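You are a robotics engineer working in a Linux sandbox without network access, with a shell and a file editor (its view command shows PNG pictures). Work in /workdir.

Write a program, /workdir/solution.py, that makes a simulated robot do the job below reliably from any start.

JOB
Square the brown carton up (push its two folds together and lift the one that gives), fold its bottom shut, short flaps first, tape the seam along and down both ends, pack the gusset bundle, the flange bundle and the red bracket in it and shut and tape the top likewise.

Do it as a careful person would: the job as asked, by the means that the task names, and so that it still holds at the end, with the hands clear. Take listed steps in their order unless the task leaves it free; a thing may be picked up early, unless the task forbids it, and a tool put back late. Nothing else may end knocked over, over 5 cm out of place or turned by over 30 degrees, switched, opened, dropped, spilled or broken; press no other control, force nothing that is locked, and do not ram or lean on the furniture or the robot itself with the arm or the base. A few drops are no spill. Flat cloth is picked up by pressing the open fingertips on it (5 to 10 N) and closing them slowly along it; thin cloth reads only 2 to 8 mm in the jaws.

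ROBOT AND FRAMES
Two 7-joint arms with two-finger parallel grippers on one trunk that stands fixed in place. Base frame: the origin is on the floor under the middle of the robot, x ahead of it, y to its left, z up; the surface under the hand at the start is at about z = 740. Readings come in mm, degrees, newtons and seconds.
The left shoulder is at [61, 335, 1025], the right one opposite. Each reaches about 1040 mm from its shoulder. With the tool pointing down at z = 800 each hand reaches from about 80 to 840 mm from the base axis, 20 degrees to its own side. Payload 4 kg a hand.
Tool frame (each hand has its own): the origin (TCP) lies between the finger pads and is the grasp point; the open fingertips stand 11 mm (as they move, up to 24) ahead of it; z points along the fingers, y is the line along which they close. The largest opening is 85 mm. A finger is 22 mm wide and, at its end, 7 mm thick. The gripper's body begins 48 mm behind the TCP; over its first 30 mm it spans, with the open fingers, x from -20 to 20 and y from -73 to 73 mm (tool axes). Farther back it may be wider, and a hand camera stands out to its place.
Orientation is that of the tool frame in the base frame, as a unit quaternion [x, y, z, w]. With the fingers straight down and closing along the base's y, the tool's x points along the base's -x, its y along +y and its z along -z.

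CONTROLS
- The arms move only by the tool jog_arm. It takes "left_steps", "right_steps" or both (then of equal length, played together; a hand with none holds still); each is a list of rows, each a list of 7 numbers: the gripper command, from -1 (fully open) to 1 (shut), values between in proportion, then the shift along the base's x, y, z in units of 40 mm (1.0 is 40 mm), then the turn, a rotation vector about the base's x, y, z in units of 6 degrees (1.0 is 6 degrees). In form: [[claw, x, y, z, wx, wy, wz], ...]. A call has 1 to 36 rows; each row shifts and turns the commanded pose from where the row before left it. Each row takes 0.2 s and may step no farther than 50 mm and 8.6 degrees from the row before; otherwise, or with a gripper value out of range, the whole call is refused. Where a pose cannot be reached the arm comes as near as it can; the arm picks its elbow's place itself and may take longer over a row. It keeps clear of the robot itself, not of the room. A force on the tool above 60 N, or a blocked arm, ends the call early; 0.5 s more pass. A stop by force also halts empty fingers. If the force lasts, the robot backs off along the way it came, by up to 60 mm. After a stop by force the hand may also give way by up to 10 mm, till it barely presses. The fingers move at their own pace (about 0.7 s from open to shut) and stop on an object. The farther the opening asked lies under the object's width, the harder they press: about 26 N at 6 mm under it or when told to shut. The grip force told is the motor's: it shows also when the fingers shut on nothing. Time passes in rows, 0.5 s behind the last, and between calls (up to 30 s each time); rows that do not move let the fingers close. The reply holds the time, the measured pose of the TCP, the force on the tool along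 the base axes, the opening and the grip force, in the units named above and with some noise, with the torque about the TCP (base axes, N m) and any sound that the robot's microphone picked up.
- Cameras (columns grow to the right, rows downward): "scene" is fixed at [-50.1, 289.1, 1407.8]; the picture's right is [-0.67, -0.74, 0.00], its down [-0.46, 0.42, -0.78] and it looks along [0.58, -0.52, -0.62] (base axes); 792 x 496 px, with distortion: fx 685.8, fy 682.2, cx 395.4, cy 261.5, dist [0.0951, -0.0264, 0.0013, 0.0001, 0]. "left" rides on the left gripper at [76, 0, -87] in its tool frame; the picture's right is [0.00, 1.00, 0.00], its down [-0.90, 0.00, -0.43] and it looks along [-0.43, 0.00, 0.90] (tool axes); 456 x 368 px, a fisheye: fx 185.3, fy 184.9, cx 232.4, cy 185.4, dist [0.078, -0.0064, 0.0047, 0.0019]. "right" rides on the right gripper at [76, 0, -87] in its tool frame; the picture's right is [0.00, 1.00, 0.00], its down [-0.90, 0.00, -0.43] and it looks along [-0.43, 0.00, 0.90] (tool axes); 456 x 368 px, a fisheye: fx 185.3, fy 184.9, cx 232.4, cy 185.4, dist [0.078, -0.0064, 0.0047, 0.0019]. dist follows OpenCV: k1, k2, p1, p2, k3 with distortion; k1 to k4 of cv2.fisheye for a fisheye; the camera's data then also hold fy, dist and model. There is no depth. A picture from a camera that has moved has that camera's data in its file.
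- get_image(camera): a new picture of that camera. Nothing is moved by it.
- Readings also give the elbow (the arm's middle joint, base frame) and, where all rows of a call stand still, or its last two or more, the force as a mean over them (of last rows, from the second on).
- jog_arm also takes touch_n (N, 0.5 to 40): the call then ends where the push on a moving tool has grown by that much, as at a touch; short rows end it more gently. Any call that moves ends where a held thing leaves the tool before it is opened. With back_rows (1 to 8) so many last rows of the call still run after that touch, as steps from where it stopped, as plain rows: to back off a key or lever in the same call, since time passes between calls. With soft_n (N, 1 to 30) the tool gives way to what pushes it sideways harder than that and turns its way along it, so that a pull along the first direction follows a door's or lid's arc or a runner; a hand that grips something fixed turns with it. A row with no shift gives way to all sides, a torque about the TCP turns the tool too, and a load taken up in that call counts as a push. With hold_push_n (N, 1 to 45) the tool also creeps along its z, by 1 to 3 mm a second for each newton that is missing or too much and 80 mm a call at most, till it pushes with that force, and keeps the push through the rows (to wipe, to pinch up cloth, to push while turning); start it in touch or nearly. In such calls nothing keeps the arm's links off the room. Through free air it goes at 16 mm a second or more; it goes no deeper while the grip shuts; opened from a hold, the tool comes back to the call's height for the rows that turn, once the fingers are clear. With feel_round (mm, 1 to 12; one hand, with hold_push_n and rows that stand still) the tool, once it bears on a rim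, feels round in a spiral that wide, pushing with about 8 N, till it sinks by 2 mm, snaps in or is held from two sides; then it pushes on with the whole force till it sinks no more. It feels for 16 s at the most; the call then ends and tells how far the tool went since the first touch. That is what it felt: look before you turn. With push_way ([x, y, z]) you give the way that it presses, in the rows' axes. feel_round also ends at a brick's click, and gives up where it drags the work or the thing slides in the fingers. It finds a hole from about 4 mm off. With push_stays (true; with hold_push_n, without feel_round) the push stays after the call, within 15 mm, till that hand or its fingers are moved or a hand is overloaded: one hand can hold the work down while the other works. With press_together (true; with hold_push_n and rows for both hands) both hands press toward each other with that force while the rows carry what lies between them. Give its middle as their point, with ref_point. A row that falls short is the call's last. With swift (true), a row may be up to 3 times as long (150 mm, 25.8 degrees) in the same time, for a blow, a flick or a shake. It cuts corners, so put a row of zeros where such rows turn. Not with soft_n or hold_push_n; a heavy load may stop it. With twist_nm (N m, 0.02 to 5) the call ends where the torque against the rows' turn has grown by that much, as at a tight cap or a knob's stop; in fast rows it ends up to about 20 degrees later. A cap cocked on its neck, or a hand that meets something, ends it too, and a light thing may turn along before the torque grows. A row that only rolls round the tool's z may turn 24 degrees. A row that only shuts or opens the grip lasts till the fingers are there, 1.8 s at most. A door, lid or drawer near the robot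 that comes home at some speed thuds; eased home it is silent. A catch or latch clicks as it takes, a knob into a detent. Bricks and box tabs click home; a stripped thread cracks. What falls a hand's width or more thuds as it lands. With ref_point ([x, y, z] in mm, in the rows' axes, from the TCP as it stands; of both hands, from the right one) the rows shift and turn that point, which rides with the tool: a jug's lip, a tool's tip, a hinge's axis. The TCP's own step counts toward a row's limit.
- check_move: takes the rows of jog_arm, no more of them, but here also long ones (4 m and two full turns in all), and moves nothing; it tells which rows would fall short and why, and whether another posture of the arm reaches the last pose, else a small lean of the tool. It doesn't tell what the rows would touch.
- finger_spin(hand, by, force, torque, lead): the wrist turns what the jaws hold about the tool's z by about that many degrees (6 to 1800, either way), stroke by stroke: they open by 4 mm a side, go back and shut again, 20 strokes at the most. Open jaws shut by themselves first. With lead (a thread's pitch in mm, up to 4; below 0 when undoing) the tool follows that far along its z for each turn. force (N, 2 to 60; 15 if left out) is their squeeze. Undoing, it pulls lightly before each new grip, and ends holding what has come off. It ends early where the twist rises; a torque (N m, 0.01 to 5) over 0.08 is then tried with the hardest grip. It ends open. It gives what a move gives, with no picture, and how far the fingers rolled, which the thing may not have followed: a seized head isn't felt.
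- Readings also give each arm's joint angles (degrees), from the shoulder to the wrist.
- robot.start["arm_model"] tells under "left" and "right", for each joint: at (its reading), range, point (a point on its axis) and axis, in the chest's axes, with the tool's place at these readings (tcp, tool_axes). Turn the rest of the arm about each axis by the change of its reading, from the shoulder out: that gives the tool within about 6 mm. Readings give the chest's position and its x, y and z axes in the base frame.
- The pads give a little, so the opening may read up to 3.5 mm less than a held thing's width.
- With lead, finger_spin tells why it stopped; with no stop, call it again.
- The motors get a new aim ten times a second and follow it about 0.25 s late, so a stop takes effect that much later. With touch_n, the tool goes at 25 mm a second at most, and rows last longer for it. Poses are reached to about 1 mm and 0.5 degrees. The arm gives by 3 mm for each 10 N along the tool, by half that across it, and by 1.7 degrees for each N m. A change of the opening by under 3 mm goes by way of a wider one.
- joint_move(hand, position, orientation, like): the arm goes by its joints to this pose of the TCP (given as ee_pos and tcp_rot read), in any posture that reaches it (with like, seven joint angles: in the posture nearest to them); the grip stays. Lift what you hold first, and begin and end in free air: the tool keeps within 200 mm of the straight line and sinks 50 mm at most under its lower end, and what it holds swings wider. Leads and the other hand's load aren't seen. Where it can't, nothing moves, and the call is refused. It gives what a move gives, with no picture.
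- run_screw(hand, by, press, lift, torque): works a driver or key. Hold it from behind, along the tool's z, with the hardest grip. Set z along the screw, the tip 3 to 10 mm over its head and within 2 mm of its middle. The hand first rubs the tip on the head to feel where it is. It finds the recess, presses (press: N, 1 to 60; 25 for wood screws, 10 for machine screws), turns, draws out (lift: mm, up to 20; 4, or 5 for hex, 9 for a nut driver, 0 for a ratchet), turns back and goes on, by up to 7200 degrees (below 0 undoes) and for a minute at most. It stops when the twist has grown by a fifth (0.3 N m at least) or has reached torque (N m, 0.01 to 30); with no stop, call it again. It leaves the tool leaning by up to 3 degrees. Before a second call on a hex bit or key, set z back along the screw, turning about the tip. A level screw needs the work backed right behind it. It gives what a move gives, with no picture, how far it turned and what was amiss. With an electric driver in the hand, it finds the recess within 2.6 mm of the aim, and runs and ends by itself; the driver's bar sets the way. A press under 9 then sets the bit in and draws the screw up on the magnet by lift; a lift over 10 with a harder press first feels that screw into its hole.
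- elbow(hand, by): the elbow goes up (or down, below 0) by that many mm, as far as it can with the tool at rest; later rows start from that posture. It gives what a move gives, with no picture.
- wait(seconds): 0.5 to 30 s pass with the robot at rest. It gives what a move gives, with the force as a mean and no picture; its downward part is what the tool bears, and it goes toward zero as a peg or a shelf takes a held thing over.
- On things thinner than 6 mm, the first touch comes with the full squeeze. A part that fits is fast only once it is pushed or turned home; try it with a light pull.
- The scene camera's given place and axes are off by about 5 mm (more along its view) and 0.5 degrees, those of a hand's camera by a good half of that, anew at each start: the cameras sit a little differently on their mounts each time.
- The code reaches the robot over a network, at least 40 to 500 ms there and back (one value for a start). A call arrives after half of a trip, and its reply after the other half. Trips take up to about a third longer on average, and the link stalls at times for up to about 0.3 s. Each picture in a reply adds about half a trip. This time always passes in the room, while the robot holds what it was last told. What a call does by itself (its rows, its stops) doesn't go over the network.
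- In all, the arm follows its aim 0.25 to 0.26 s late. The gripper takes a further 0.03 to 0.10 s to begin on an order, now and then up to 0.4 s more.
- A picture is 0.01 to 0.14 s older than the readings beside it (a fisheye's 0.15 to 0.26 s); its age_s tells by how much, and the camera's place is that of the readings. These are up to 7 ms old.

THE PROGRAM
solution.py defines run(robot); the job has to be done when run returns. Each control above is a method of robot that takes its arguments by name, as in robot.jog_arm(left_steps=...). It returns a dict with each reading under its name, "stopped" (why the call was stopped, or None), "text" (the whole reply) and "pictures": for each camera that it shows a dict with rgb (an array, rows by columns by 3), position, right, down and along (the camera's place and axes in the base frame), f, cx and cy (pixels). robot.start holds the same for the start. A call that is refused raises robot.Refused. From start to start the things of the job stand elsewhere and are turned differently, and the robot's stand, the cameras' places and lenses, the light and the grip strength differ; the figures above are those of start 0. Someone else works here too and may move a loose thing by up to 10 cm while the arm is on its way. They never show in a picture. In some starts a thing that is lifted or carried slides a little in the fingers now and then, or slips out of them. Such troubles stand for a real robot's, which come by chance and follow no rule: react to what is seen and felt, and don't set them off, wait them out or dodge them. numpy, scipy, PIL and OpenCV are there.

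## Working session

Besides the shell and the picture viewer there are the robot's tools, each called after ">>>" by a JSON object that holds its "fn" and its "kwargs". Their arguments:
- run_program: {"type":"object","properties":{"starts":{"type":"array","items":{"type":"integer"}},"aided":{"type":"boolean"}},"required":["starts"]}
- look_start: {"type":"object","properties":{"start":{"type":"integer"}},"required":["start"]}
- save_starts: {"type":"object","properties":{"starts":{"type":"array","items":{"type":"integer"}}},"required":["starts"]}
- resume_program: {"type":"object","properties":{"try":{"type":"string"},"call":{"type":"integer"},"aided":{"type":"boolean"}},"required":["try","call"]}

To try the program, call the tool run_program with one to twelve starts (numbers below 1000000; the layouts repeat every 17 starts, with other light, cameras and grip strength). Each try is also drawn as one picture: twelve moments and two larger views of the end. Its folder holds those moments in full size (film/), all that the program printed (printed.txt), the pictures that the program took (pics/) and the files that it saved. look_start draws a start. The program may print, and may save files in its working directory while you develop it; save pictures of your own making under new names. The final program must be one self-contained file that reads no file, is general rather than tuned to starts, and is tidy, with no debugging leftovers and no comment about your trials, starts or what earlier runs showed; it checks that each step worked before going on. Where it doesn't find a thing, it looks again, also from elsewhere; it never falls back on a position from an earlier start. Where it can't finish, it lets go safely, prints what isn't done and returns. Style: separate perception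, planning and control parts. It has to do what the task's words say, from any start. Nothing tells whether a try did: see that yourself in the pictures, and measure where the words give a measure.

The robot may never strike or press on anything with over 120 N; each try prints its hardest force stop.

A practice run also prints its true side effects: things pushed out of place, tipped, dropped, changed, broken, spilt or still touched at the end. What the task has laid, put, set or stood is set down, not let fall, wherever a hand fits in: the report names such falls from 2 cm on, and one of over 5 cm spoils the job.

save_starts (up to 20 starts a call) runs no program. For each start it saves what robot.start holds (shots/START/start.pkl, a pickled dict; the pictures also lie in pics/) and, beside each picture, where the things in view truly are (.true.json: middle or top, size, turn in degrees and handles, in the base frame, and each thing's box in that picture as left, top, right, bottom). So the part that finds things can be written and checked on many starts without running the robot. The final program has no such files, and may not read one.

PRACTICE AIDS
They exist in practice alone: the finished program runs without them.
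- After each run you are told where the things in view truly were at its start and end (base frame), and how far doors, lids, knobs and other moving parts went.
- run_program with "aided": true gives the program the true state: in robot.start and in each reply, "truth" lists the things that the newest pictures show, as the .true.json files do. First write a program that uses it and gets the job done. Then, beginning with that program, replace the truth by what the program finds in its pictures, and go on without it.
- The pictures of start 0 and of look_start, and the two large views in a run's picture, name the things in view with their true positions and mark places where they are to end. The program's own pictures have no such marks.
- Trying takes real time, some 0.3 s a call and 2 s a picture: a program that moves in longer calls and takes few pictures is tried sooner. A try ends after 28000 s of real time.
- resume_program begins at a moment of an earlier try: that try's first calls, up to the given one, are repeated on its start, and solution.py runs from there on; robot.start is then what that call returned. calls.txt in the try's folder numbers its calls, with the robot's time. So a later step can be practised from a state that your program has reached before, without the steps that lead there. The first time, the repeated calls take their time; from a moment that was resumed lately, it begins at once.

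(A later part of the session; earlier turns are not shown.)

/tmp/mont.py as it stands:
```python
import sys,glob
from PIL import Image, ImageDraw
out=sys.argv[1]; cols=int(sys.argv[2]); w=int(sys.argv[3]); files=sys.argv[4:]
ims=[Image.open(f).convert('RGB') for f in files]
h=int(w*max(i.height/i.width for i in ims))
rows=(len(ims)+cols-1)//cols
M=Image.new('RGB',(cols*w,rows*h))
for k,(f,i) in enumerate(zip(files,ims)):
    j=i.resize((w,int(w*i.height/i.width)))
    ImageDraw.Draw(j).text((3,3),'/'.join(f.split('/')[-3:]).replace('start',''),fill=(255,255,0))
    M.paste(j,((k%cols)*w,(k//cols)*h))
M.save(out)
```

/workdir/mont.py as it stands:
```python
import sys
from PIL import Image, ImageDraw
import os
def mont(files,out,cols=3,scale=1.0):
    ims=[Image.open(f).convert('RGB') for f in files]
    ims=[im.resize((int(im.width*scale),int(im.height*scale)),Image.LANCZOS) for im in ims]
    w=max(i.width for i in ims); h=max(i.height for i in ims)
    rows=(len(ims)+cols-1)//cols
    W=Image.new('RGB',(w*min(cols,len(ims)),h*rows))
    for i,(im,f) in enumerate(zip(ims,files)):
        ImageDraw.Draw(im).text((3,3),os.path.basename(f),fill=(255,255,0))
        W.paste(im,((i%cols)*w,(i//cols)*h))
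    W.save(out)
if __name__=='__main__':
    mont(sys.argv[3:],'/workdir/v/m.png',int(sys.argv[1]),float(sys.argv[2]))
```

View /workdir/runs/079_start205/film.png

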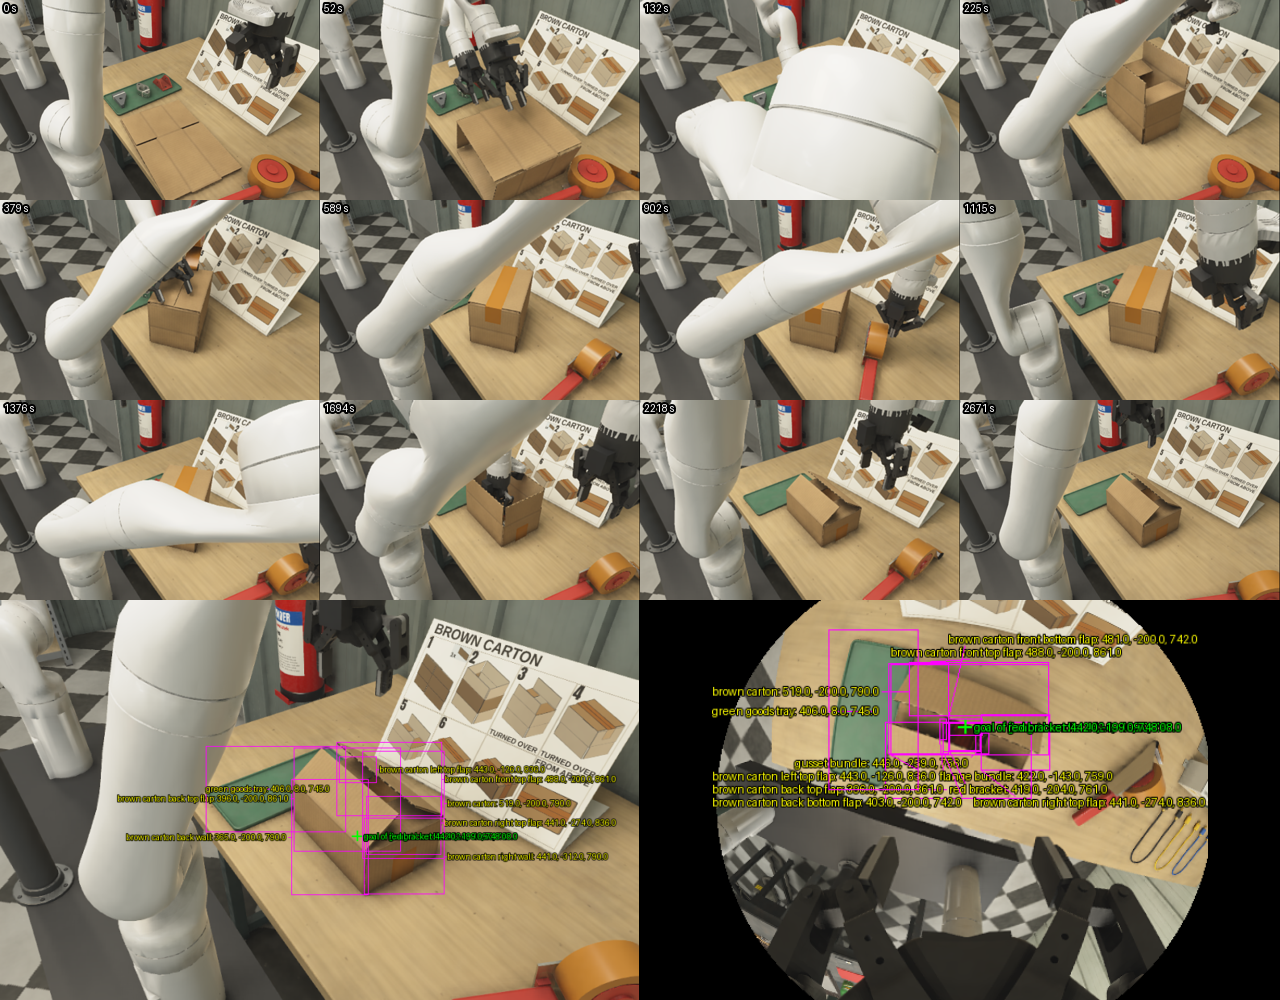

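```bash
cd /workdir; ls runs/079_start205/pics/*.png | sed 's/.*\///;s/.png//' | sort -n | awk -F_ '$1>=185 && $1<=420' | tr '\n' ' '; python3 /tmp/mont.py /tmp/g205.png 5 360 $(ls runs/079_start205/pics/*_right.png | sed 's/.*\///' | sort -n | awk -F_ '$1>=200 && $1<=420' | head -25 | sed 's#^#runs/079_start205/pics/#')
```

```text
191_right 192_right 197_left 198_right 200_left 201_right 204_right 206_right 208_right 210_right 213_right 216_right 218_right 223_right 230_right 232_right 240_right 243_right 245_right 247_right 249_right 257_right 259_right 261_right 263_right 265_right 273_right 275_right 282_right 284_right 286_right 288_right 293_right 299_right 301_right 309_right 312_right 314_right 316_right 318_right 320_right 328_right 330_right 332_right 334_right 336_right 343_right 345_right 347_right 353_right 359_right 361_right 368_right 371_right 374_right 376_right 378_right 380_right 382_right 384_right 386_right 388_right 390_right 398_right 400_right 402_right 404_right 406_right 413_right 415_right 
```

View /tmp/g205.png

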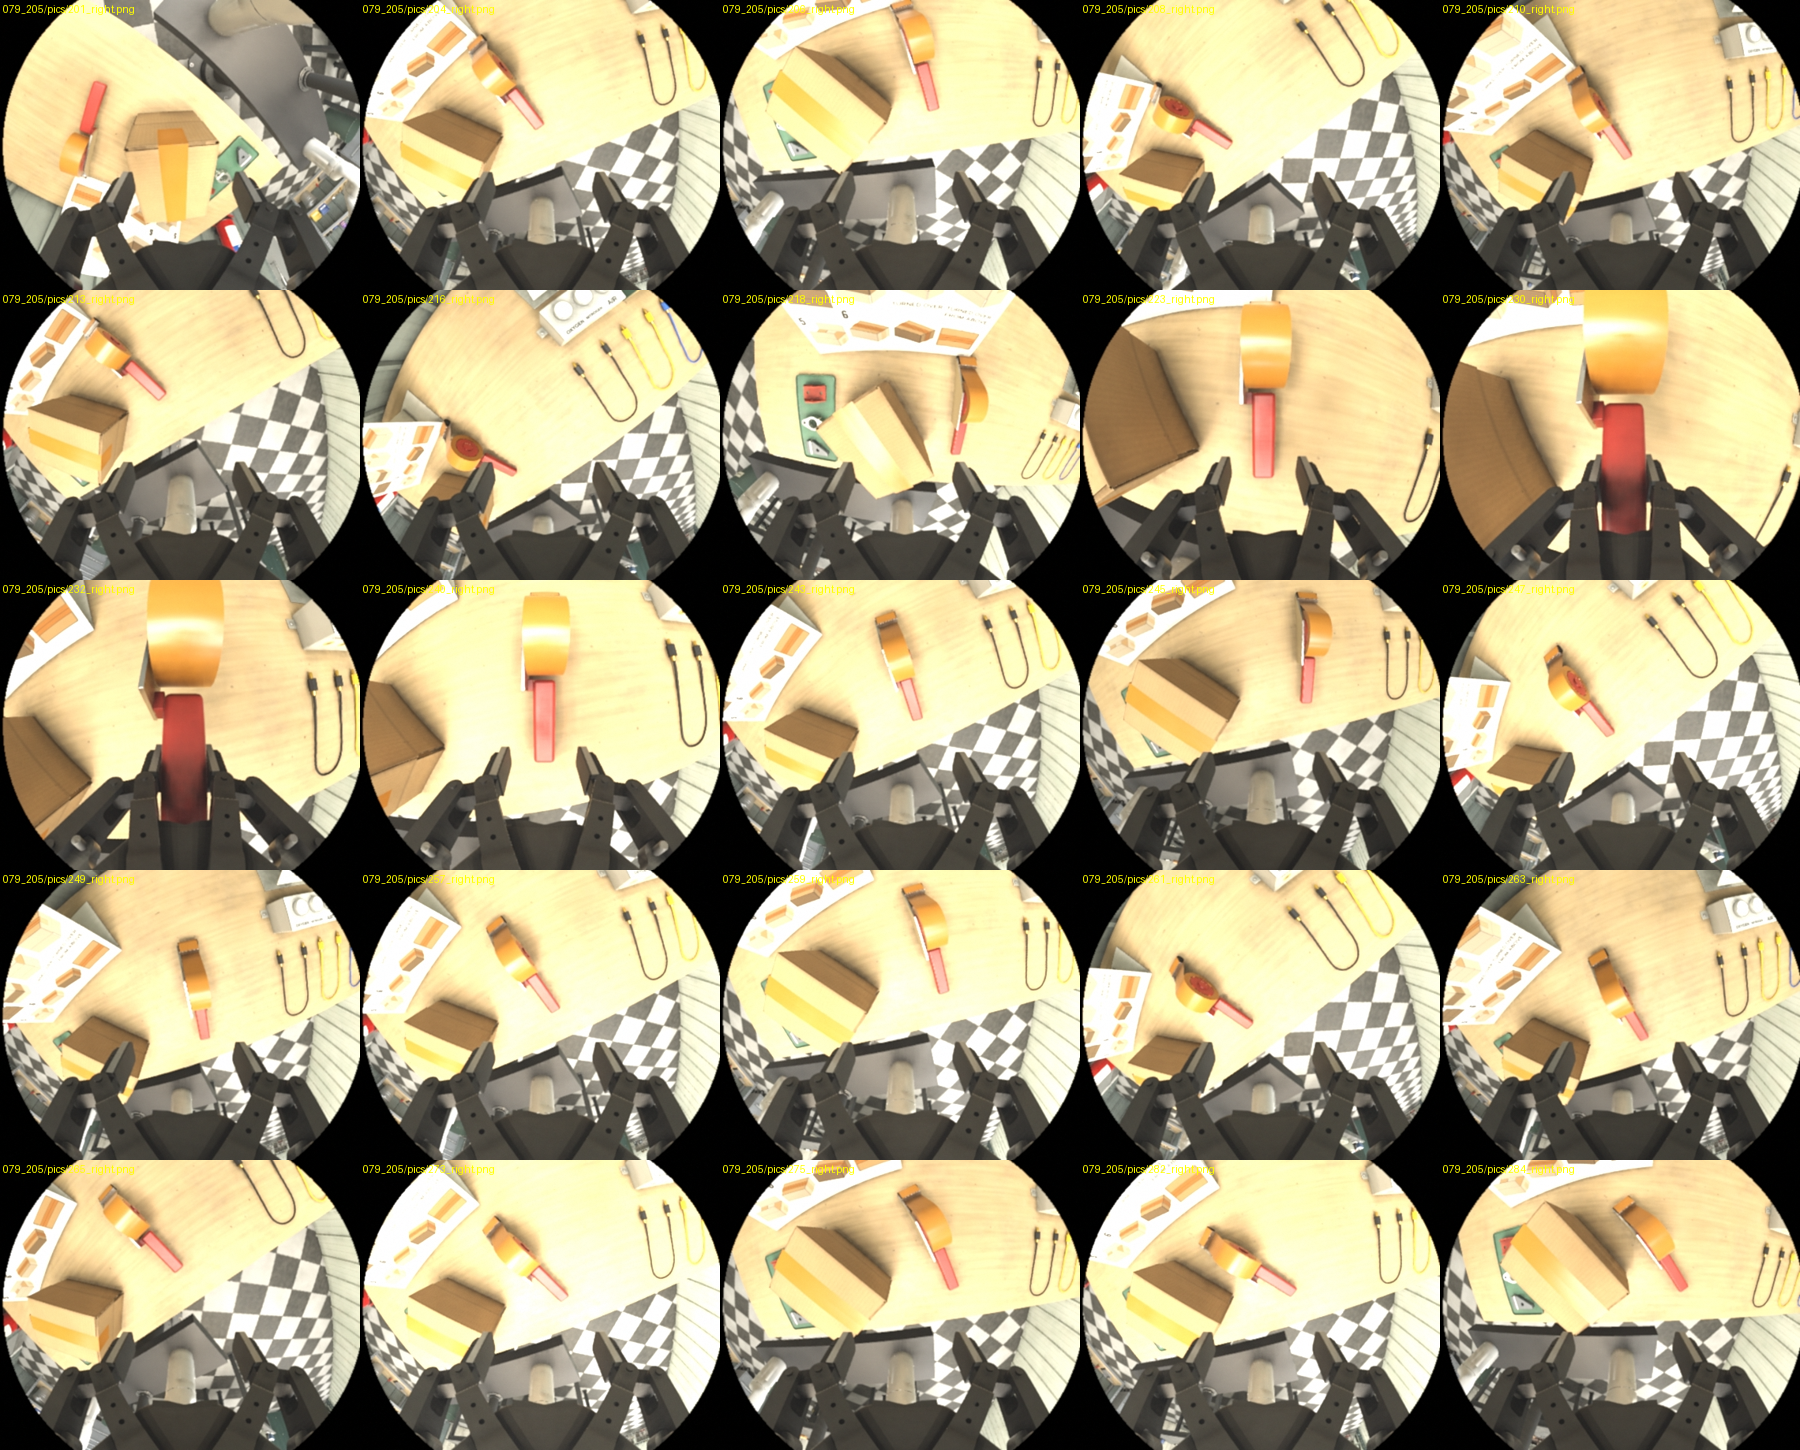

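```bash
cd /workdir; cat src/b_dims.py; grep -n "^def \|^class " src/c_see.py src/e_paths.py
```

```text
# =============================================================================================
# Dimensions
# =============================================================================================
BENCH = 740.0
CLEAR_HEIGHT = 1075.0       # hands at this height pass over everything on the bench
GUN_FLIGHT_HEIGHT = 1135.0  # and so does the gun that hangs from a hand at this height
SKIM_HEIGHT = BENCH + 52    # with its roller at this height, the gun just clears the bench
CARRY_HEIGHT = 990.0        # a good held at this height passes over the upright carton
FINGER_HALF = 11.0          # half the width of a finger
FULL_GAP = 85.0

# The carton, between the middles of its boards. Its long axis points to the right hand's end.
# While it lies on a wall, its Place is on the bench under that wall's middle; once it stands,
# its Place is the middle of its body.
LENGTH, WIDTH, BOARD, FLAP, SLOT = 220.0, 150.0, 4.0, 76.0, 6.0
HALF_LENGTH, HALF_WIDTH = 114.0, 79.0               # to the outer faces
SHORT_HINGE, LONG_HINGE, TOP, FLOOR = 44.0, 48.0, 50.0, -42.0   # heights over the middle
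# Its three stances, each named by the height of its Place.
LYING, INVERTED, UPRIGHT = BENCH, BENCH + LONG_HINGE + FLAP, BENCH + TOP

# shear: the angle between neighbouring walls; short, long: how far the flaps are folded in,
# those of the top once it is upright and before that those of the bottom; shut: they lie flat.
Shape = namedtuple("Shape", "stance shear short long shut", defaults=[90.0, 0.0, 0.0, False])
FLAT = Shape(LYING, 2.0)
ON_ITS_SIDE = (*(Shape(LYING, shear) for shear in (80, 66, 50, 25)), FLAT)
SQUARE_ENOUGH = 68.0
SHORT_REST, LONG_REST = 90.0, 53.0      # where flaps stay once their creases are set

# Where both arms reach well: to fold, pack and turn over, and to run the gun along the seam.
FOLDING_SPOT = Place(np.array([440.0, -195.0, 0.0]), -90.0)
TAPING_SPOT = Place(np.array([425.0, -222.0, 0.0]), -141.0)
TAPING_SWIVEL = 55.0        # with the right elbow out this far, the gun keeps clear of the arm
# Where the search for the gun and for the goods begins.
GUN_SIDE, GOODS_SIDE = np.array([470.0, -550.0, BENCH]), np.array([500.0, 130.0, BENCH])

# The tape gun in its own frame: x along the handle to the roller, z up while it lies.
GUN_HEIGHT = 29.0
ROLLER, ROLLER_RADIUS = np.array([141.5, -50.5, 0.0]), 12.0
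GUN_TIP = np.array([152.0, -50.0, -GUN_HEIGHT])
HANDLE_Y, HANDLE_END = -17.5, -130.0
ROLL_MIDDLE, ROLL_RADIUS = (37.3, 9.8), 54.3
ON_HANDLE = (-48.0, 4.0)    # x and z of where the fingers take it
# The hand's lean from upright as it takes the handle, and toward the gun once that has drooped.
GRIP_SLANT, HELD_SLANT = 20.0, 49.0

# grip_along, grip_up: where the fingertips take it; slot: its place along the carton.
Good = namedtuple("Good", "name colour grip_along grip_up slot symmetric")
GOODS = (Good("gusset bundle", "grey", -25.0, 5.0, 56.0, False),
         Good("flange bundle", "grey", 0.0, 5.0, -52.0, True),
         Good("red bracket", "red", 0.0, 12.0, 2.0, True))
TRAY_TOP = BENCH + 5


def shut(stance):
    return Shape(stance, 90.0, 90.0, 90.0, True)


def gun_hold(slant, along, up):
    """A hold: the hand's pose in the gun's frame, its fingers either side of the handle."""
    R = axes([sin(slant), 0, -cos(slant)], np.array([cos(slant), 0, sin(slant)]))
    return Pose(np.array([along, HANDLE_Y, up]), R)


def slant_of(hold):
    return np.degrees(np.arctan2(hold.R[0, 2], -hold.R[2, 2]))


src/c_see.py:11:def edge_filters(angle):
src/c_see.py:20:class View:
src/c_see.py:135:def sureness(strength):
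src/c_see.py:148:def sketch_of(lines, spacing, weights=None, boards=()):
src/c_see.py:159:def posed(sketch, p, R):
src/c_see.py:163:def polygon(z, *corners):
src/c_see.py:167:def circle(z, x, y, radius):
src/c_see.py:172:def roll_rim(z, first, last, radius=ROLL_RADIUS):
src/c_see.py:177:def edge_on_sketch(up):
src/c_see.py:186:def lie_of(sketch, height, pitch, roll):
src/c_see.py:221:def fingers_sketch(hand):
src/c_see.py:229:def carton_sketch(place, shape):
src/c_see.py:261:def match(views, sketch):
src/c_see.py:273:def scan(views, sketch, place, reach, turn, step):
src/c_see.py:295:def refine(views, draw, values, spreads):
src/c_see.py:315:def nearest_edges(view, pixels, normals, bins, reach):
src/c_see.py:326:def mount_error(picture, hand):
src/c_see.py:339:def fit_lying(view, sketch, seed, reach, turn=180):
src/c_see.py:352:def best_of(fits):
src/c_see.py:356:def sure_of(fits, least):
src/c_see.py:364:def fit_carton(views, guess, shape, turn):
src/c_see.py:379:def find_carton(views, guess, shapes, turn=30):
src/c_see.py:393:def fit_gun(view, seeds, lies, reach, turn):
src/c_see.py:400:def find_gun(view):
src/c_see.py:410:def find_gun_again(view, place):
src/c_see.py:414:def find_hold(view):
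src/c_see.py:426:def find_good(good, view, carton, dropped_at=None):
src/c_see.py:445:def within(carton, point):
src/c_see.py:449:def area_packed(colour, view, carton):
src/c_see.py:455:def tape_contrasts(views, carton):
src/e_paths.py:7:def both_hands(pose_of, *args, **options):
src/e_paths.py:11:def in_turn(steps):
src/e_paths.py:16:def lifted(step, by):
src/e_paths.py:20:def looking(model, target):
src/e_paths.py:27:def parked(hand, other):
src/e_paths.py:33:def leaning(hand, carton, lean):
src/e_paths.py:40:def folds(carton, shear):
src/e_paths.py:46:def on_folds(carton, shear, push_left, push_right):
src/e_paths.py:62:def on_flat_carton(carton, up):
src/e_paths.py:67:def squaring(carton, shear):
src/e_paths.py:83:def clamp_from_side(hand, carton, half, roll, tilt, skew=0.0):
src/e_paths.py:97:def clamp_from_above(hand, carton, half, up, gap=CLAMP_GAP, roll=10):
src/e_paths.py:103:def on_the_way(start, goal, k):
src/e_paths.py:108:def sliding(models, carton, goal):
src/e_paths.py:124:def standing_up(carton, shear):
src/e_paths.py:139:def turning_over(carton):
src/e_paths.py:150:def on_short_flap(hand, carton, angle, off=0.0):
src/e_paths.py:160:def on_long_flap(hand, carton, angle, off=0.0):
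src/e_paths.py:169:def holding_down(carton, along, up, across=0.0):
src/e_paths.py:177:def hand_on_gun(gun, hold, gap=None):
src/e_paths.py:181:def gun_on_tip(place, pitch):
src/e_paths.py:186:def taking_gun(place, slant):
src/e_paths.py:196:def as_if_face_up(place, lie):
src/e_paths.py:206:def gun_hanging(place, hold):
src/e_paths.py:211:def skimming(place, goal, hold):
src/e_paths.py:223:def way_to_tip_gun(place, lie):
src/e_paths.py:232:def on_handle_end(place, face, facing, pitch, slant=0.0):
src/e_paths.py:239:def way_to_turn_gun(model, place, home):
src/e_paths.py:257:def gun_rolling(carton, point, pitch):
src/e_paths.py:263:def roller_give(hand, roller, force):
src/e_paths.py:274:def in_air(along, across, up, pitch):
src/e_paths.py:278:def on_carton(along, up, facing, pitch, force):
src/e_paths.py:305:def way_to_carton(place, carton, hold):
src/e_paths.py:310:def hand_for_roll(carton, roll, hold):
src/e_paths.py:317:def on_good(good, place, up=0.0, gap=None):
src/e_paths.py:321:def in_slot(good, carton, side, up=0.0):
src/e_paths.py:332:def way_to_pack(model, good, place, carton):
```

```bash
cd /workdir; sed -n 135,470p src/c_see.py
```

```text
def sureness(strength):
    return strength ** 2 / (strength ** 2 + 0.03 ** 2)


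# =============================================================================================
# Perception: sketches of the things, and how they are fitted to pictures
# =============================================================================================
# points, steps: middles and spans of short pieces of edge; boards: (corner, side, side) each.
Sketch = namedtuple("Sketch", "points steps boards", defaults=[()])
# A way for the gun to lie: its frame's pose from a Place GUN_HEIGHT over the bench, and its looks.
Lie = namedtuple("Lie", "p R sketch")


def sketch_of(lines, spacing, weights=None, boards=()):
    """A sketch of lines, each given by its corners."""
    points, steps = [], []
    for line, weight in zip(lines, weights or [1] * len(lines)):
        for a, b in zip(line, line[1:]):
            count = max(1, int(np.linalg.norm(b - a) / spacing + 0.87))
            points.append(a + np.outer(np.arange(count) + 0.5, b - a) / count)
            steps.append(np.tile(weight * (b - a) / count, (count, 1)))
    return Sketch(np.vstack(points), np.vstack(steps), boards)


def posed(sketch, p, R):
    return Sketch(p + sketch.points @ R.T, sketch.steps @ R.T)


def polygon(z, *corners):
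    return np.array([(x, y, z) for x, y in corners + corners[:1]], float)


def circle(z, x, y, radius):
    angles = np.linspace(0, 360, int(radius / 2) + 9)[1:]
    return polygon(z, *zip(x + radius * cos(angles), y + radius * sin(angles)))


def roll_rim(z, first, last, radius=ROLL_RADIUS):
    angles = np.linspace(first, last, int((last - first) / 10) + 1)
    return polygon(z, *(ROLL_MIDDLE + radius * np.transpose([cos(angles), sin(angles)])))[:-1]


def edge_on_sketch(up):
    """The gun on its edge, with this sign of its y upward."""
    handle = polygon(HANDLE_Y + 10.8 * up, (-38, -9.5), (-154, -9.5), (-154, 9.5), (-38, 9.5))
    roller = polygon(ROLLER[1], (129.5, -25), (153.5, -25), (153.5, 25), (129.5, 25))
    plate = PLATE[1:4] if up > 0 else PLATE[4:]
    return sketch_of([handle[:4, [0, 2, 1]], roller[:4, [0, 2, 1]], plate,
                      *[roll_rim(z, 90 * up - 70, 90 * up + 70) for z in (-24, 24)]], 6)


def lie_of(sketch, height, pitch, roll):
    R = rot(Y, pitch) @ rot(X, roll)
    return Lie(height * Z, R, posed(sketch, height * Z, R))


HANDLE = polygon(0, (-38, -28.3), (-154, -28.3), (-154, -6.7), (-38, -6.7))[:4]
PLATE = polygon(-28, (-38, -28.5), (-38, 25), (69, 24), (154, -46), (147, -54))
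GUN_SKETCH = sketch_of([roll_rim(24, 0, 360, 37.2), roll_rim(24, 0, 360),
                        circle(26, 142.4, -50, 12),
                        polygon(9.5, (-154, -28.3), (-21, -28.3), (-21, -6.7), (-154, -6.7))], 6)
FACE_UP = lie_of(GUN_SKETCH, 0, 0, 0)
FACE_DOWN = lie_of(sketch_of([PLATE, HANDLE - 9.5 * Z, roll_rim(-24, 15, 140, 37.2),
                              roll_rim(-24, 10, 155)], 6), -2, -3.7, 180)
GUN_LIES = (FACE_UP, FACE_DOWN,
            lie_of(edge_on_sketch(1), 16.6, -6.5, 90),      # on its roller
            lie_of(edge_on_sketch(-1), 20.7, -21.3, -90),   # on its roll
            lie_of(edge_on_sketch(-1), 12, -35, -90))       # and with its handle off the bench

# Each good as it may lie on its broad side; the gusset bundle looks different when upside down.
GOOD_SKETCHES = {
    "gusset bundle": [
        sketch_of([polygon(18, (-40, -25), (40, -25), (40, -13), (-12, 25), (-40, 25)) * mirror,
                   circle(18, 2.5, -6.5, 6) * mirror, polygon(18, (-24, -25), (-24, 25))[:2]], 4)
        for mirror in ([1, 1, 1], [1, -1, 1])],
    "flange bundle": [
        sketch_of([polygon(24, *[(side * x, side * y) for side in (1, -1) for x, y in (
            (10, -22), (37, -9), (42, -4), (42, 4), (37, 9), (10, 22), (0, 24))]),
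                   circle(24, 0, 0, 16), circle(24, 32.5, 0, 4.5), circle(24, -32.5, 0, 4.5)], 4)],
    "red bracket": [
        sketch_of([np.array([(-40, y, 6), (-14, y, 36), (14, y, 36), (40, y, 6)])
                   for y in (-23, 23)]
                  + [np.array([(x, -24, 4), (x, 24, 4)]) for x in (-40, 40)]
                  + [circle(4, x, 0, 4.3) for x in (-24, 24)], 4)]}


def fingers_sketch(hand):
    """The inner faces of the wide open finger pads, and the light strips along their sides."""
    face = [(-9.1, 42.6, -25.2), (-9.1, 42.6, 10.1), (10.4, 42.6, 10.1)]
    strip = [(10.4, y, z) for y, z in ((45, 10.1), (50.6, 10.1), (50.6, -25.2), (45, -25.2))]
    return sketch_of([hand.p + (np.array(line) * [1, side, 1]) @ hand.R.T
                      for line in (face, strip + strip[:1]) for side in (-1, 1)], 2)


def carton_sketch(place, shape):
    """The outlines of the outer faces of all walls and flaps; a crease counts as it is bent."""
    lying = shape.stance == LYING
    sideways, upward = (Z, -place.across) if lying else (place.across, Z)
    long, short = LENGTH * place.along, WIDTH * (place.along * cos(shape.shear)
                                                 + sideways * sin(shape.shear))
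    first = place.at(-LENGTH / 2, 0, BOARD) if lying else place.origin - (long + short) / 2
    corners = first + np.array([0 * long, long, long + short, short, 0 * long])
    lines, weights, boards = [], [], []
    for i, (a, b) in enumerate(zip(corners, corners[1:])):
        run = unit(b - a)
        out = np.cross(run, upward)
        hinge, angle = (SHORT_HINGE, shape.short) if i % 2 else (LONG_HINGE, shape.long)
        ends = [corner + BOARD * out for corner in (a, b)]
        boards.append((a + BOARD / 2 * out - hinge * upward, b - a, 2 * hinge * upward))
        for side, fold, shut in ((upward, angle, shape.shut),
                                 (-upward, 0, shape.stance == UPRIGHT)):
            fold = 90 if shut else fold
            root = a + BOARD / 2 * out + hinge * side + SLOT / 2 * run
            width, height = b - a - SLOT * run, FLAP * (side * cos(fold) - out * sin(fold))
            boards.append((root, width, height))
            face = root + BOARD / 2 * (out * cos(fold) + side * sin(fold))
            edges = [[end, end + hinge * side] for end in ends]
            if not shut or i % 2 == 0:
                edges += [[face, face + height], [face + width, face + width + height]]
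            if not shut:
                edges.append([face + height, face + height + width])
            lines += [[end + hinge * side for end in ends], *edges]
            weights += [np.interp(fold, [10, 40], [0.2, 1])] + [1] * len(edges)
    return sketch_of(lines, 7, weights, boards)


def match(views, sketch):
    """How surely the sketch's visible edges lie on edges of the pictures, from 0 to 1."""
    support = total = 0.0
    for view in views:
        seen = view.sees(sketch)
        pixels, normals, bins, lengths = view.lines(sketch.points[seen], sketch.steps[seen])
        strength = [view.at(view.edges, pixels + k * normals, bins) for k in (-1, 0, 1)]
        support += lengths @ sureness(np.max(strength, 0))
        total += lengths.sum()
    return support / max(total, 60)


def scan(views, sketch, place, reach, turn, step):
    """The best few places for a sketch, within `reach` and `turn` of where it is drawn."""
    offsets = np.arange(-(reach // step), reach // step + 1) * step
    shifts = np.array([(x, y, 0) for x in offsets for y in offsets], np.float32)
    size = np.linalg.norm((sketch.points - place.origin)[:, :2], axis=1).max()
    turns = np.linspace(-turn, turn, 2 * int(np.radians(turn) * size / step / 1.5 + 1) + 1)
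    scores = np.zeros((len(turns), len(shifts)))
    for view in views:
        seen = np.flatnonzero(view.sees(sketch) | (not sketch.boards))
        seen = seen[::len(seen) // 110 + 1]
        weights = view.lines(sketch.points[seen], sketch.steps[seen])[3]
        for score, angle in zip(scores, turns):
            R = rot(Z, angle).T
            points = (sketch.points[seen] - place.origin) @ R + place.origin + shifts[:, None]
            pixels, _, bins, _ = view.lines(points, sketch.steps[seen] @ R)
            score += view.at(view.near_edges, pixels, bins) @ weights / max(weights.sum(), 1)
    peaks = scores.reshape(len(turns), len(offsets), -1)
    peaks = (peaks * (peaks == ndimage.maximum_filter(peaks, 3))).ravel()
    return [Place(place.origin + shifts[best % len(shifts)], place.yaw + turns[best // len(shifts)])
            for best in np.argsort(-peaks)[:4]]


def refine(views, draw, values, spreads):
    """The values, each known to its spread, for which draw(values) lies on the pictures' edges."""
    first = values = np.array(values, float)
    for reach in (7, 5, 4, 3, 2, 2):
        sketch = draw(values)
        nudged = [draw(values + 0.1 * nudge).points for nudge in np.eye(len(values))]
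        rows, misses = [np.diag(1 / np.array(spreads))], [(first - values) / spreads]
        for view in views:
            seen = view.sees(sketch)
            pixels, normals, bins, lengths = view.lines(sketch.points[seen], sketch.steps[seen])
            miss, sure = nearest_edges(view, pixels, normals, bins, reach)
            weights = np.sqrt(sure * lengths / 10 / (1 + (2 * miss / reach) ** 2))
            slopes = [10 * ((view.pixels(points[seen]) - pixels) * normals).sum(1)
                      for points in nudged]
            rows.append(np.transpose(slopes) * weights[:, None])
            misses.append(miss * weights)
        values = values + np.linalg.lstsq(np.vstack(rows), np.hstack(misses), rcond=None)[0]
    return values


def nearest_edges(view, pixels, normals, bins, reach):
    """How far along its normal each pixel's nearest clear edge lies, and how sure that is."""
    offsets = np.arange(-reach - 0.5, reach + 0.6, 0.5)
    u, v = np.moveaxis(pixels[:, None] + offsets[:, None] * normals[:, None], -1, 0)
    strength = ndimage.map_coordinates(view.edges, [bins[:, None] + 0 * u, v, u], order=1)
    middle, offsets = strength[:, 1:-1], offsets[1:-1]
    sure = sureness(middle) * ((middle >= strength[:, :-2]) & (middle >= strength[:, 2:]))
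    best = np.argmax(sure * middle ** 0.25 * np.exp(-(offsets / reach) ** 2), 1)
    return offsets[best], sure[np.arange(len(best)), best]


def mount_error(picture, hand):
    """How far a hand's camera sits from its given place, told by where it sees the fingers."""
    view = View(picture, hand)
    view.free = view.lit

    def draw(error):
        return fingers_sketch(shifted(hand, -hand.R @ error))

    errors = [refine([view], draw, guess, [10] * 3) for guess in product((-5, 0, 5), repeat=3)]
    error = max(errors, key=lambda error: match([view], draw(error)))
    return error if match([view], draw(error)) > 0.8 else np.zeros(3)


def fit_lying(view, sketch, seed, reach, turn=180):
    """(match, Place) of a rigid thing that lies within `reach` and `turn` of a Place."""
    def place(values):
        return Place(np.array([*values[:2], seed.origin[2]]), values[2])

    def draw(values):
        return posed(sketch, place(values).origin, place(values).R)

    starts = scan([view], posed(sketch, seed.origin, seed.R), seed, reach, turn, reach / 6)
    fits = [refine([view], draw, [*start.origin[:2], start.yaw], [20] * 3) for start in starts]
    return best_of((match([view], draw(values)), place(values)) for values in fits)


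def best_of(fits):
    return max(fits, key=lambda fit: fit[0], default=(0, None))


def sure_of(fits, least):
    score, found = best_of(fits)
    return found if score > least else None


# =============================================================================================
# Perception: finding the things
# =============================================================================================
def fit_carton(views, guess, shape, turn):
    """(match, (Place, Shape)) of the carton, in about this shape and near the guess."""
    def read(values):
        return (Place(np.array([*values[:2], shape.stance]), values[2]),
                Shape(shape.stance, *values[3:], shape.shut))

    place = at_height(guess, shape.stance)
    flap_spread = 0.1 if shape.stance == LYING else 8
    spreads = [20, 20, 10, 3 if shape.shear > 8 else 0.01, flap_spread, flap_spread]
    fits = [read(refine(views, lambda values: carton_sketch(*read(values)),
                        [*start.origin[:2], start.yaw, *shape[1:4]], spreads))
            for start in [place, *scan(views, carton_sketch(place, shape), place, 126, turn, 7)]]
    return best_of((match(views, carton_sketch(*found)), found) for found in fits)


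def find_carton(views, guess, shapes, turn=30):
    """The carton's place and shape, if it is seen in about one of these shapes."""
    fits = []
    for shape in shapes:
        score, found = fit_carton(views, guess, shape, turn)
        # From above, the open carton's rim has the outline of the shut one; tape tells them apart.
        doubtful = shape.shut and shape.stance != LYING and len(shapes) > 1
        if not doubtful or tape_contrasts(views, found[0]).max() > 0.1:
            fits.append((score, found))
            if score > 0.81:
                break
    return sure_of(fits, 0.75)


def fit_gun(view, seeds, lies, reach, turn):
    """(match, (Place, Lie)) of the tape gun for each of these lies near each of these places."""
    fits = [(fit_lying(view, lie.sketch, seed, reach, turn), lie)
            for seed, lie in product(seeds, lies)]
    return [(score, (place, lie)) for (score, place), lie in fits]


def find_gun(view):
    """The tape gun's place and lie, found from its red hub or else from its red handle."""
    hubs = [at_height(blob.place, BENCH + GUN_HEIGHT) for blob in view.blobs("red", BENCH + 53)
            if blob.area > 2800]
    handles = [blob.place.turned(turn).moved(90) for blob in view.blobs("red", BENCH + GUN_HEIGHT)
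               if blob.area > 1200 and blob.tray < 0.5 for turn in (0, 180)]
    return (sure_of(fit_gun(view, hubs, [FACE_UP], 45, 180), 0.9)
            or sure_of(fit_gun(view, handles, GUN_LIES, 36, 30), 0.87))


def find_gun_again(view, place):
    return sure_of(fit_gun(view, [place], GUN_LIES, 18, 8), 0.75)


def find_hold(view):
    """How the hand that took the picture holds the gun."""
    def draw(values):
        hold = gun_hold(*values)
        R = view.hand.R @ hold.R.T
        return posed(GUN_SKETCH, view.hand.p - R @ hold.p, R)

    fits = [refine([view], draw, [slant, along, 3], [10] * 3)
            for slant in range(12, 60, 5) for along in (-76, -66, -56, -46)]
    return sure_of([(match([view], draw(values)), gun_hold(*values)) for values in fits], 0.8)


def find_good(good, view, carton, dropped_at=None):
    """Where a good lies outside the carton. One that was dropped may not lie on its broad side."""
    others = [other for other in GOODS if other.colour == good.colour and other != good]
    fits, toppled = [], []
    for blob in view.blobs(good.colour, TRAY_TOP + 18):
        if blob.area < 900 or blob.tray + blob.bench < 0.6 or within(carton, blob.place.origin):
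            continue
        seed = at_height(blob.place, TRAY_TOP if blob.tray > blob.bench else BENCH)
        own, *rivals = [best_of(fit_lying(view, sketch, seed, 24)
                                for sketch in GOOD_SKETCHES[each.name]) for each in [good, *others]]
        rival = best_of(rivals)[0]
        if own[0] > rival:
            fits.append(own)
        if dropped_at is not None and rival < 0.88 and blob.area < 5500:
            nearness = 1 - np.linalg.norm(seed.origin - dropped_at) / 200
            toppled.append((nearness, seed.moved(-good.grip_along)))
    return sure_of(fits, 0.87) or sure_of(toppled, 0)


def within(carton, point):
    return bool(np.all(np.abs(carton.local(point)[:2]) < [HALF_LENGTH, HALF_WIDTH]))


def area_packed(colour, view, carton):
    """How much of a colour is seen inside the open carton."""
    return sum(blob.area for blob in view.blobs(colour, carton.origin[2] + FLOOR + 18)
               if within(carton, blob.place.origin))


def tape_contrasts(views, carton):
    """How much the seam's line differs in hue from the card beside it, at points along it."""
    stations = ([((along, 0, TOP), Z) for along in np.linspace(-100, 100, 11)]
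                + [((end * HALF_LENGTH, 0, TOP - down), end * carton.along)
                   for end in (-1, 1) for down in (12, 24, 36)])
    across = np.outer([-10, -7, 7, 10, -50, -42, 42, 50], carton.across)
    contrasts = np.zeros(len(stations))
    for view, (i, (point, normal)) in product(views, enumerate(stations)):
        pixels = view.pixels(carton.at(*point) + across)
        facing = unit(view.position - carton.at(*point)) @ normal
        if facing > 0.25 and view.at(view.free | view.between_fingers, pixels).all():
            a, b = (np.diff(view.at(hue, pixels).reshape(2, -1).mean(1))[0] for hue in view.hue)
            contrasts[i] = max(contrasts[i], -a + abs(b) / 3)
    return contrasts
```

```bash
cd /workdir; cat src/e_paths.py
```

```text
# =============================================================================================
# Planning: hand poses
# =============================================================================================
CLAMP_GAP, FOLD_GAP, GUN_GAP = 55.0, 30.0, 58.0


def both_hands(pose_of, *args, **options):
    return {hand: pose_of(hand, *args, **options) for hand in HANDS}


def in_turn(steps):
    """[{hand: pose}, ...] as {hand: [poses]}."""
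    return {hand: [step[hand] for step in steps] for hand in steps[0]}


def lifted(step, by):
    return {hand: shifted(pose, Z * by) for hand, pose in step.items()}


def looking(model, target):
    """A point of the bench in the middle of what the fingers leave of the camera's view."""
    way = unit((target - model.shoulder) * [1, 1, 0])
    over = model.shoulder + way * max((target - model.shoulder) @ way - 45, 320)
    return model.raised(Pose(over, axes(-Z, way), FULL_GAP))


def parked(hand, other):
    """A hand on its own side, well clear of where the other hand's wrist is to be."""
    aside = max(-END[hand] * y for y in (FOLDING_SPOT.origin[1], other[1])) + 340
    return Pose(np.array([400.0, -END[hand] * aside, CLEAR_HEIGHT]), axes(-Z, X))


def leaning(hand, carton, lean):
    """Fingers down, camera toward this hand's end of the carton, wrist leant that way."""
    outward = END[hand] * carton.along
    return axes(-outward * sin(lean) - Z * cos(lean), outward)


# ---- squaring
def folds(carton, shear):
    """The carton's left fold on the bench, and the right fold that rises."""
    return (carton.at(-LENGTH / 2, 0, 5),
            carton.at(LENGTH / 2 + WIDTH * cos(shear), 0, 5 + WIDTH * sin(shear)))


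def on_folds(carton, shear, push_left, push_right):
    """Fingertips against the two folds, leaning out of the way of the walls as these rise.

    The left ones always lean a little, to push under the crease: over it they would lock it.
    """
    low, high = folds(carton, shear)
    lean_left = np.interp(shear, [20, 75, 90, 115, 130], [5, 20, 30, 40, 50])
    lean_right = np.interp(shear, [20, 60, 130], [0, 25, 50])
    low = low + carton.along * push_left + Z * (22 * sin(lean_left) - 3.5)
    return {"left": placed(low, leaning("left", carton, lean_left),
                           [-FINGER_HALF, 0, 23], FOLD_GAP),
            "right": placed(high + push_right * unit(low - high),
                            leaning("right", carton, -lean_right),
                            [-FINGER_HALF, 0, 14], FOLD_GAP)}


def on_flat_carton(carton, up):
    """Fingertips on top of the flat carton, near its folds."""
    return lifted(on_folds(carton, FLAT.shear, 50, 50), 3.5 + up)


def squaring(carton, shear):
    """Steps that raise the right fold to well past square, as the card springs back.

    The carton is slid into the room that it frees, away from what lies beside its left fold.
    """
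    steps = []
    for angle in (6, 10, 20, 30, 45, 60, 75, 90, 100, 115, 130):
        if angle > shear:
            slide = 0.9 * WIDTH * max(0.0, cos(shear) - max(cos(angle), 0.0))
            steps.append(on_folds(carton.moved(slide), angle,
                                  np.interp(angle, [6, 10, 20, 30], [18, 12, 8, 3]),
                                  np.interp(angle, [6, 10, 20, 30], [13, 9, 5, 0])))
    return steps, carton.moved(slide + 22)


# ---- carrying the carton between both hands
def clamp_from_side(hand, carton, half, roll, tilt, skew=0.0):
    """Open fingertips on an end wall, `half` from the carton's middle, the hand behind them.

    At roll 0 the camera hangs below the hand; at 90 it faces the robot. Tilt takes the wrist
    away from the camera's side, and skew the whole right hand.
    """
    outward = END[hand] * carton.along
    back = rot(-carton.along, roll) @ Z
    edge = FINGER_HALF * np.sign(tilt)
    R = axes(-outward * cos(tilt) - back * sin(tilt), -back)
    point = carton.origin + outward * half + back * (edge + skew * (hand == "right"))
    return placed(point, R, [-edge, 0, 21], CLAMP_GAP)


def clamp_from_above(hand, carton, half, up, gap=CLAMP_GAP, roll=10):
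    """Open fingers flat against an end wall, pointing down."""
    R = rot(carton.along, -roll * END[hand]) @ leaning(hand, carton, 6)
    return placed(carton.at(END[hand] * half, 0, up), R, [-FINGER_HALF, 0, 21], gap)


def on_the_way(start, goal, k):
    return Place(start.origin + k * (goal.origin - start.origin),
                 start.yaw + k * nearest_turn(goal.yaw - start.yaw, 0))


def sliding(models, carton, goal):
    """Steps that come down beside the standing carton's ends, clamp it and slide it to a goal.

    A hand leans aside along its wall where it would come too near to its shoulder.
    """
    way = [on_the_way(carton, goal, k) for k in np.linspace(0, 1, 7)]
    stages = [(carton, 138, 115), (carton, 130, 20), *[(place, 107, 20) for place in way]]

    def path(hand, roll):
        return [clamp_from_above(hand, *stage, roll=roll) for stage in stages]

    paths = [path(hand, models[hand].easiest(partial(path, hand), (10, 30, -30), 4))
             for hand in HANDS]
    return [dict(zip(HANDS, poses)) for poses in zip(*paths)]


def standing_up(carton, shear):
    """Stages (place, roll, tilt, skew) that take the lying carton onto its top flaps.

    It shears freely, and leaning walls slide out from between the hands. So the right hand
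    presses a little higher than the left one, and the fingertips lie flat as soon as they can.
    """
    middle = carton.moved(WIDTH / 2 * cos(shear), 0, WIDTH / 2 * sin(shear) - 6)
    lift, high = middle.moved(up=35), at_height(FOLDING_SPOT, 900)
    stages = ([(middle, 0, 48), (lift, 0, 42)]
              + [(on_the_way(lift, high, k), 0, tilt) for k, tilt in ((0.5, 26), (1, 14))]
              + [(high, roll, max(1, 14 - roll / 4)) for roll in range(15, 91, 15)]
              + [(at_height(high, INVERTED + up), 90, 1) for up in (20, -15)])
    return [(*stage, 0.25 * (90 - shear)) for stage in stages]


def turning_over(carton):
    """Stages (place, roll, tilt) that take the carton from its top flaps onto its bottom."""
    high = at_height(FOLDING_SPOT, INVERTED + 65)
    return ([(carton, 20, 35), (carton.moved(up=65), 20, 35)]
            + [(high, 20, tilt) for tilt in (25, 15, 5, 0)]
            + [(high, 20 - roll, 0) for roll in range(15, 181, 15)]
            + [(high, -160, tilt) for tilt in (-5, -15, -25, -35)]
            + [(at_height(high, UPRIGHT + up), -160, -35) for up in (20, -22)])


# ---- flaps
def on_short_flap(hand, carton, angle, off=0.0):
    """Shut fingertips on the outer face of this hand's short flap, folded in by `angle`."""
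    outward = END[hand] * carton.along
    R = leaning(hand, carton, np.interp(angle, [130, 160], [25, 8]))
    normal = outward * cos(angle) + Z * sin(angle)
    point = (carton.at(END[hand] * (HALF_LENGTH - 2), 0, SHORT_HINGE)
             + 53 * (Z * cos(angle) - outward * sin(angle)) + normal * (2 + off))
    return placed(point, R, [-FINGER_HALF * np.sign(normal @ R[:, 0]), 0, 24], 0)


def on_long_flap(hand, carton, angle, off=0.0):
    """Shut fingertips on a long flap: the left hand has the near one, the right the far one."""
    outward, R = END[hand] * carton.across, leaning(hand, carton, 45)
    normal = outward * cos(angle) + Z * sin(angle)
    point = (carton.at(0, END[hand] * (HALF_WIDTH - 2), LONG_HINGE)
             + 58 * (Z * cos(angle) - outward * sin(angle)) + normal * (2 + off))
    return placed(point, R, [FINGER_HALF, -7 * np.sign(outward @ R[:, 1]), 24], 0)


def holding_down(carton, along, up, across=0.0):
    """Open left hand with a fingertip on each long flap, `up` over the shut carton's top."""
    way = heading(carton.yaw + 45)
    R = axes(way * sin(50) - Z * cos(50), Z)
    return placed(carton.at(along, across, TOP + up), R, [-FINGER_HALF, 0, 21], FULL_GAP)


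# ---- the tape gun
def hand_on_gun(gun, hold, gap=None):
    return Pose(gun.p + gun.R @ hold.p, gun.R @ hold.R, gap)


def gun_on_tip(place, pitch):
    """The gun at its place on the bench, its handle raised by `pitch` about its tip."""
    return placed(place.at(*GUN_TIP), place.R @ rot(Y, pitch), GUN_TIP)


def taking_gun(place, slant):
    """The hand behind the gun's handle, on it, and lifting it as the gun droops onto the hand."""
    grip = gun_hold(slant, *ON_HANDLE)
    on_handle, *lifting = [hand_on_gun(gun_on_tip(place, share * (HELD_SLANT - slant)), grip)
                           for share in (0, 0.35, 0.7, 1)]
    coming = [shifted(on_handle, -back * on_handle.R[:, 2]) for back in (110, 60, 0)]
    return ([pose._replace(gap=GUN_GAP) for pose in coming]
            + [pose._replace(R=on_handle.R) for pose in lifting])


def as_if_face_up(place, lie):
    """Where a gun that lay face up would be taken just as this one is to be taken.

    In the other lies the plate is in the fingers' way, so they go farther back on the handle.
    """
    usual = np.array([ON_HANDLE[0], HANDLE_Y, 0])
    along, across, up = lie.p + lie.R @ (usual if lie is FACE_UP else usual - 24 * X) - usual
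    return place.moved(along, across, max(up, -7))


def gun_hanging(place, hold):
    """The gun with its tip at its place, as it hangs in this hold from a hand that took it."""
    return gun_on_tip(place, max(0.0, slant_of(hold) - GRIP_SLANT))


def skimming(place, goal, hold):
    """The hand's way from the gun's place to a pose of the gun, so low that a fall does no harm.

    The gun stays flat as long as it can, for so it would land face up.
    """
    flat = gun_hanging(place, hold)
    start, end = (np.array([*(gun.p + gun.R @ ROLLER)[:2], SKIM_HEIGHT]) for gun in (flat, goal))
    guns = [placed(start + k * (end - start), between(flat, goal, k * k).R, ROLLER)
            for k in np.linspace(0, 1, 9)]
    return [hand_on_gun(gun, hold) for gun in guns]


def way_to_tip_gun(place, lie):
    """Shut fingertips push against the top of the roll of a gun that stands on its edge."""
    R = place.R @ lie.R
    top = place.origin + place.R @ lie.p + R @ [*ROLL_MIDDLE, 0] + 36 * Z
    hand = axes(-Z, heading(nearest_turn(place.yaw, 0, 180)))
    return [placed(top + out * R[:, 2] + up * Z, hand, [0, 0, 24], 0)
            for out, up in ((50, 70), (50, 0), (-15, 0))]


def on_handle_end(place, face, facing, pitch, slant=0.0):
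    """The hand on the end of the gun's handle, which is raised about the gun's tip."""
    tip, end = GUN_TIP * [1, face, 1], np.array([HANDLE_END, face * HANDLE_Y, -3])
    return Pose(place.at(*(tip + rot(Y, pitch) @ (end - tip))),
                axes(place.along * sin(slant) - Z * cos(slant), facing * place.along))


def way_to_turn_gun(model, place, home):
    """Paths that lift a face-down gun till it hangs, take it home and lay it down face up.

    It turns in the fingers, and its tip is drawn over the bench, so the hand stays in reach.
    """
    def way(facing):
        lifting = [on_handle_end(place.moved(-1.8 * pitch), -1, facing, pitch)
                   for pitch in (0, 20, 40, 60, 90)]
        laying = [on_handle_end(home, 1, -facing, pitch, min(35, 15 + pitch / 2))
                  for pitch in (75, 62, 48, 35, 24, 12, 1)]
        lifting[-1] = model.raised(lifting[-1], 1050)
        q, room = model.best_posture(lifting[::-1])
        flight = model.flight(q, lifting[-1], shifted(laying[0], 15 * Z))
        return min(room, model.ease(q, [lifting[-1], *flight, *laying])), lifting, flight, laying

    return best_of(way(facing) for facing in (1, -1))[1:]


def gun_rolling(carton, point, pitch):
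    """The gun with its roller at a point in the carton's frame; its handle leads at `pitch`."""
    x = -(carton.along * cos(pitch) + Z * sin(pitch))
    return placed(carton.at(*point), axes(carton.across, x), ROLLER)


def roller_give(hand, roller, force):
    """How far a force on the roller moves it, by the give of the arm that holds the gun."""
    lever = roller - hand.p
    return (hand.R @ ([0.15, 0.15, 0.3] * (force @ hand.R))
            + np.radians(1.7e-3) * np.cross(np.cross(lever, force), lever))


# The roller's middle in the carton's frame, the gun's pitch, and the force on the roller.
Roll = namedtuple("Roll", "point pitch push")


def in_air(along, across, up, pitch):
    return Roll(np.array([along, across, up], float), pitch, np.zeros(3))


def on_carton(along, up, facing, pitch, force):
    """The roller on a point of the carton whose face looks up, tipped by `facing` along it."""
    normal = np.array([sin(facing), 0.0, cos(facing)])
    return Roll(np.array([along, 0.0, up]) + ROLLER_RADIUS * normal, pitch, force * normal)


BESIDE_CARTON = in_air(50, 260, 0, 45)
TO_SEAM = [in_air(0, 180, 125, 45), in_air(-150, 70, 115, 55), in_air(-150, 0, 75, 70),
           in_air(-146, 0, -12, 88)]
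FIRST_TAIL = [on_carton(-HALF_LENGTH, up, -90, 88, 5.8) for up in (-12, 24)]
# The long flaps end short of the end wall, so the roller climbs the first edge in two steps.
OVER_FIRST_EDGE = [on_carton(along, up, facing, 88, force) for along, up, facing, force in (
    (-HALF_LENGTH, 42, -90, 5.8), (-HALF_LENGTH, 45, -55, 5.8), (-107, TOP, -40, 5.8),
    (-104, TOP, -25, 6), (-90, TOP, -15, 6.8), (-62, TOP, 0, 7.5))]
ALONG_SEAM = [on_carton(along, TOP, 0, pitch, 8)
              for along, pitch in ((-62, 88), (-10, 86), (45, 82), (104, 75))]
# Pressing with the handle low would pry the gun in the jaws, so the roller passes the second
# edge lightly.
TO_EDGE = [on_carton(104, TOP, 0, 65, 3), on_carton(107, TOP, 0, 30, 2)]
ROUND_EDGE = [on_carton(112, TOP, 0, 27, 2), in_air(121, 0, 63, 24), in_air(128, 0, 56, 21),
              in_air(130, 0, 48, 20), in_air(130, 0, 40, 20)]
DOWN_SECOND_END = [on_carton(HALF_LENGTH, up, 90, 20, 5.6) for up in (40, 24)]
SECOND_TAIL = [on_carton(HALF_LENGTH, -7, 90, 20, 5.6)]
CUTTING = [on_carton(HALF_LENGTH, -7, 90, pitch, 5) for pitch in range(42, 67, 4)]
FROM_SEAM = [in_air(152, 0, -5, 45), in_air(156, 130, -5, 45)]


def way_to_carton(place, carton, hold):
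    """The low way from the gun's place to beside the carton."""
    return skimming(place, gun_rolling(carton, *BESIDE_CARTON[:2]), hold)


def hand_for_roll(carton, roll, hold):
    """The hand's aim for a roll, deeper by what the arm gives under its push."""
    hand = hand_on_gun(gun_rolling(carton, roll.point, roll.pitch), hold)
    return shifted(hand, -roller_give(hand, carton.at(*roll.point), carton.R @ roll.push))


# ---- goods
def on_good(good, place, up=0.0, gap=None):
    return Pose(place.at(good.grip_along, 0, good.grip_up + 22.5 + up), axes(-Z, place.along), gap)


def in_slot(good, carton, side, up=0.0):
    """The hand that holds a good `up` over its slot, its camera on that side of the carton.

    It leans away from the nearer end wall and, higher up, keeps to the carton's middle.
    """
    lean = good.slot / 3 * np.interp(up, [95, 200], [1, 0])
    R = rot(carton.across, -lean) @ axes(-Z, side * carton.across)
    along = good.slot * np.interp(up, [22, 95, 200], [1, 0.5, 0])
    return Pose(carton.at(along, -20 * side, FLOOR + good.grip_up + 22.5 + up), R)


def way_to_pack(model, good, place, carton):
    """Of the ways round to take a good and to set it in, the one that leaves the arm most room."""
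    places = [place, place.turned(180)][:1 + good.symmetric]
    ways = []
    for place, side in product(places, (1, -1)):
        taking = [on_good(good, place, 100, 72), on_good(good, place), on_good(good, place, 50),
                  model.raised(on_good(good, place), CARRY_HEIGHT)]
        setting = [in_slot(good, carton, side, up) for up in (200, 95, 0)]
        q, room = model.best_posture(taking[::-1])
        room = min(room, model.ease(q, [taking[-1], *model.flight(q, taking[-1], setting[0]),
                                        *setting]))
        ways.append((min(room, 12) + side, place, side,
                     [*taking, *model.flight(q, taking[-1], setting[0]), *setting]))
    return max(ways, key=lambda way: way[0])[1:]
```

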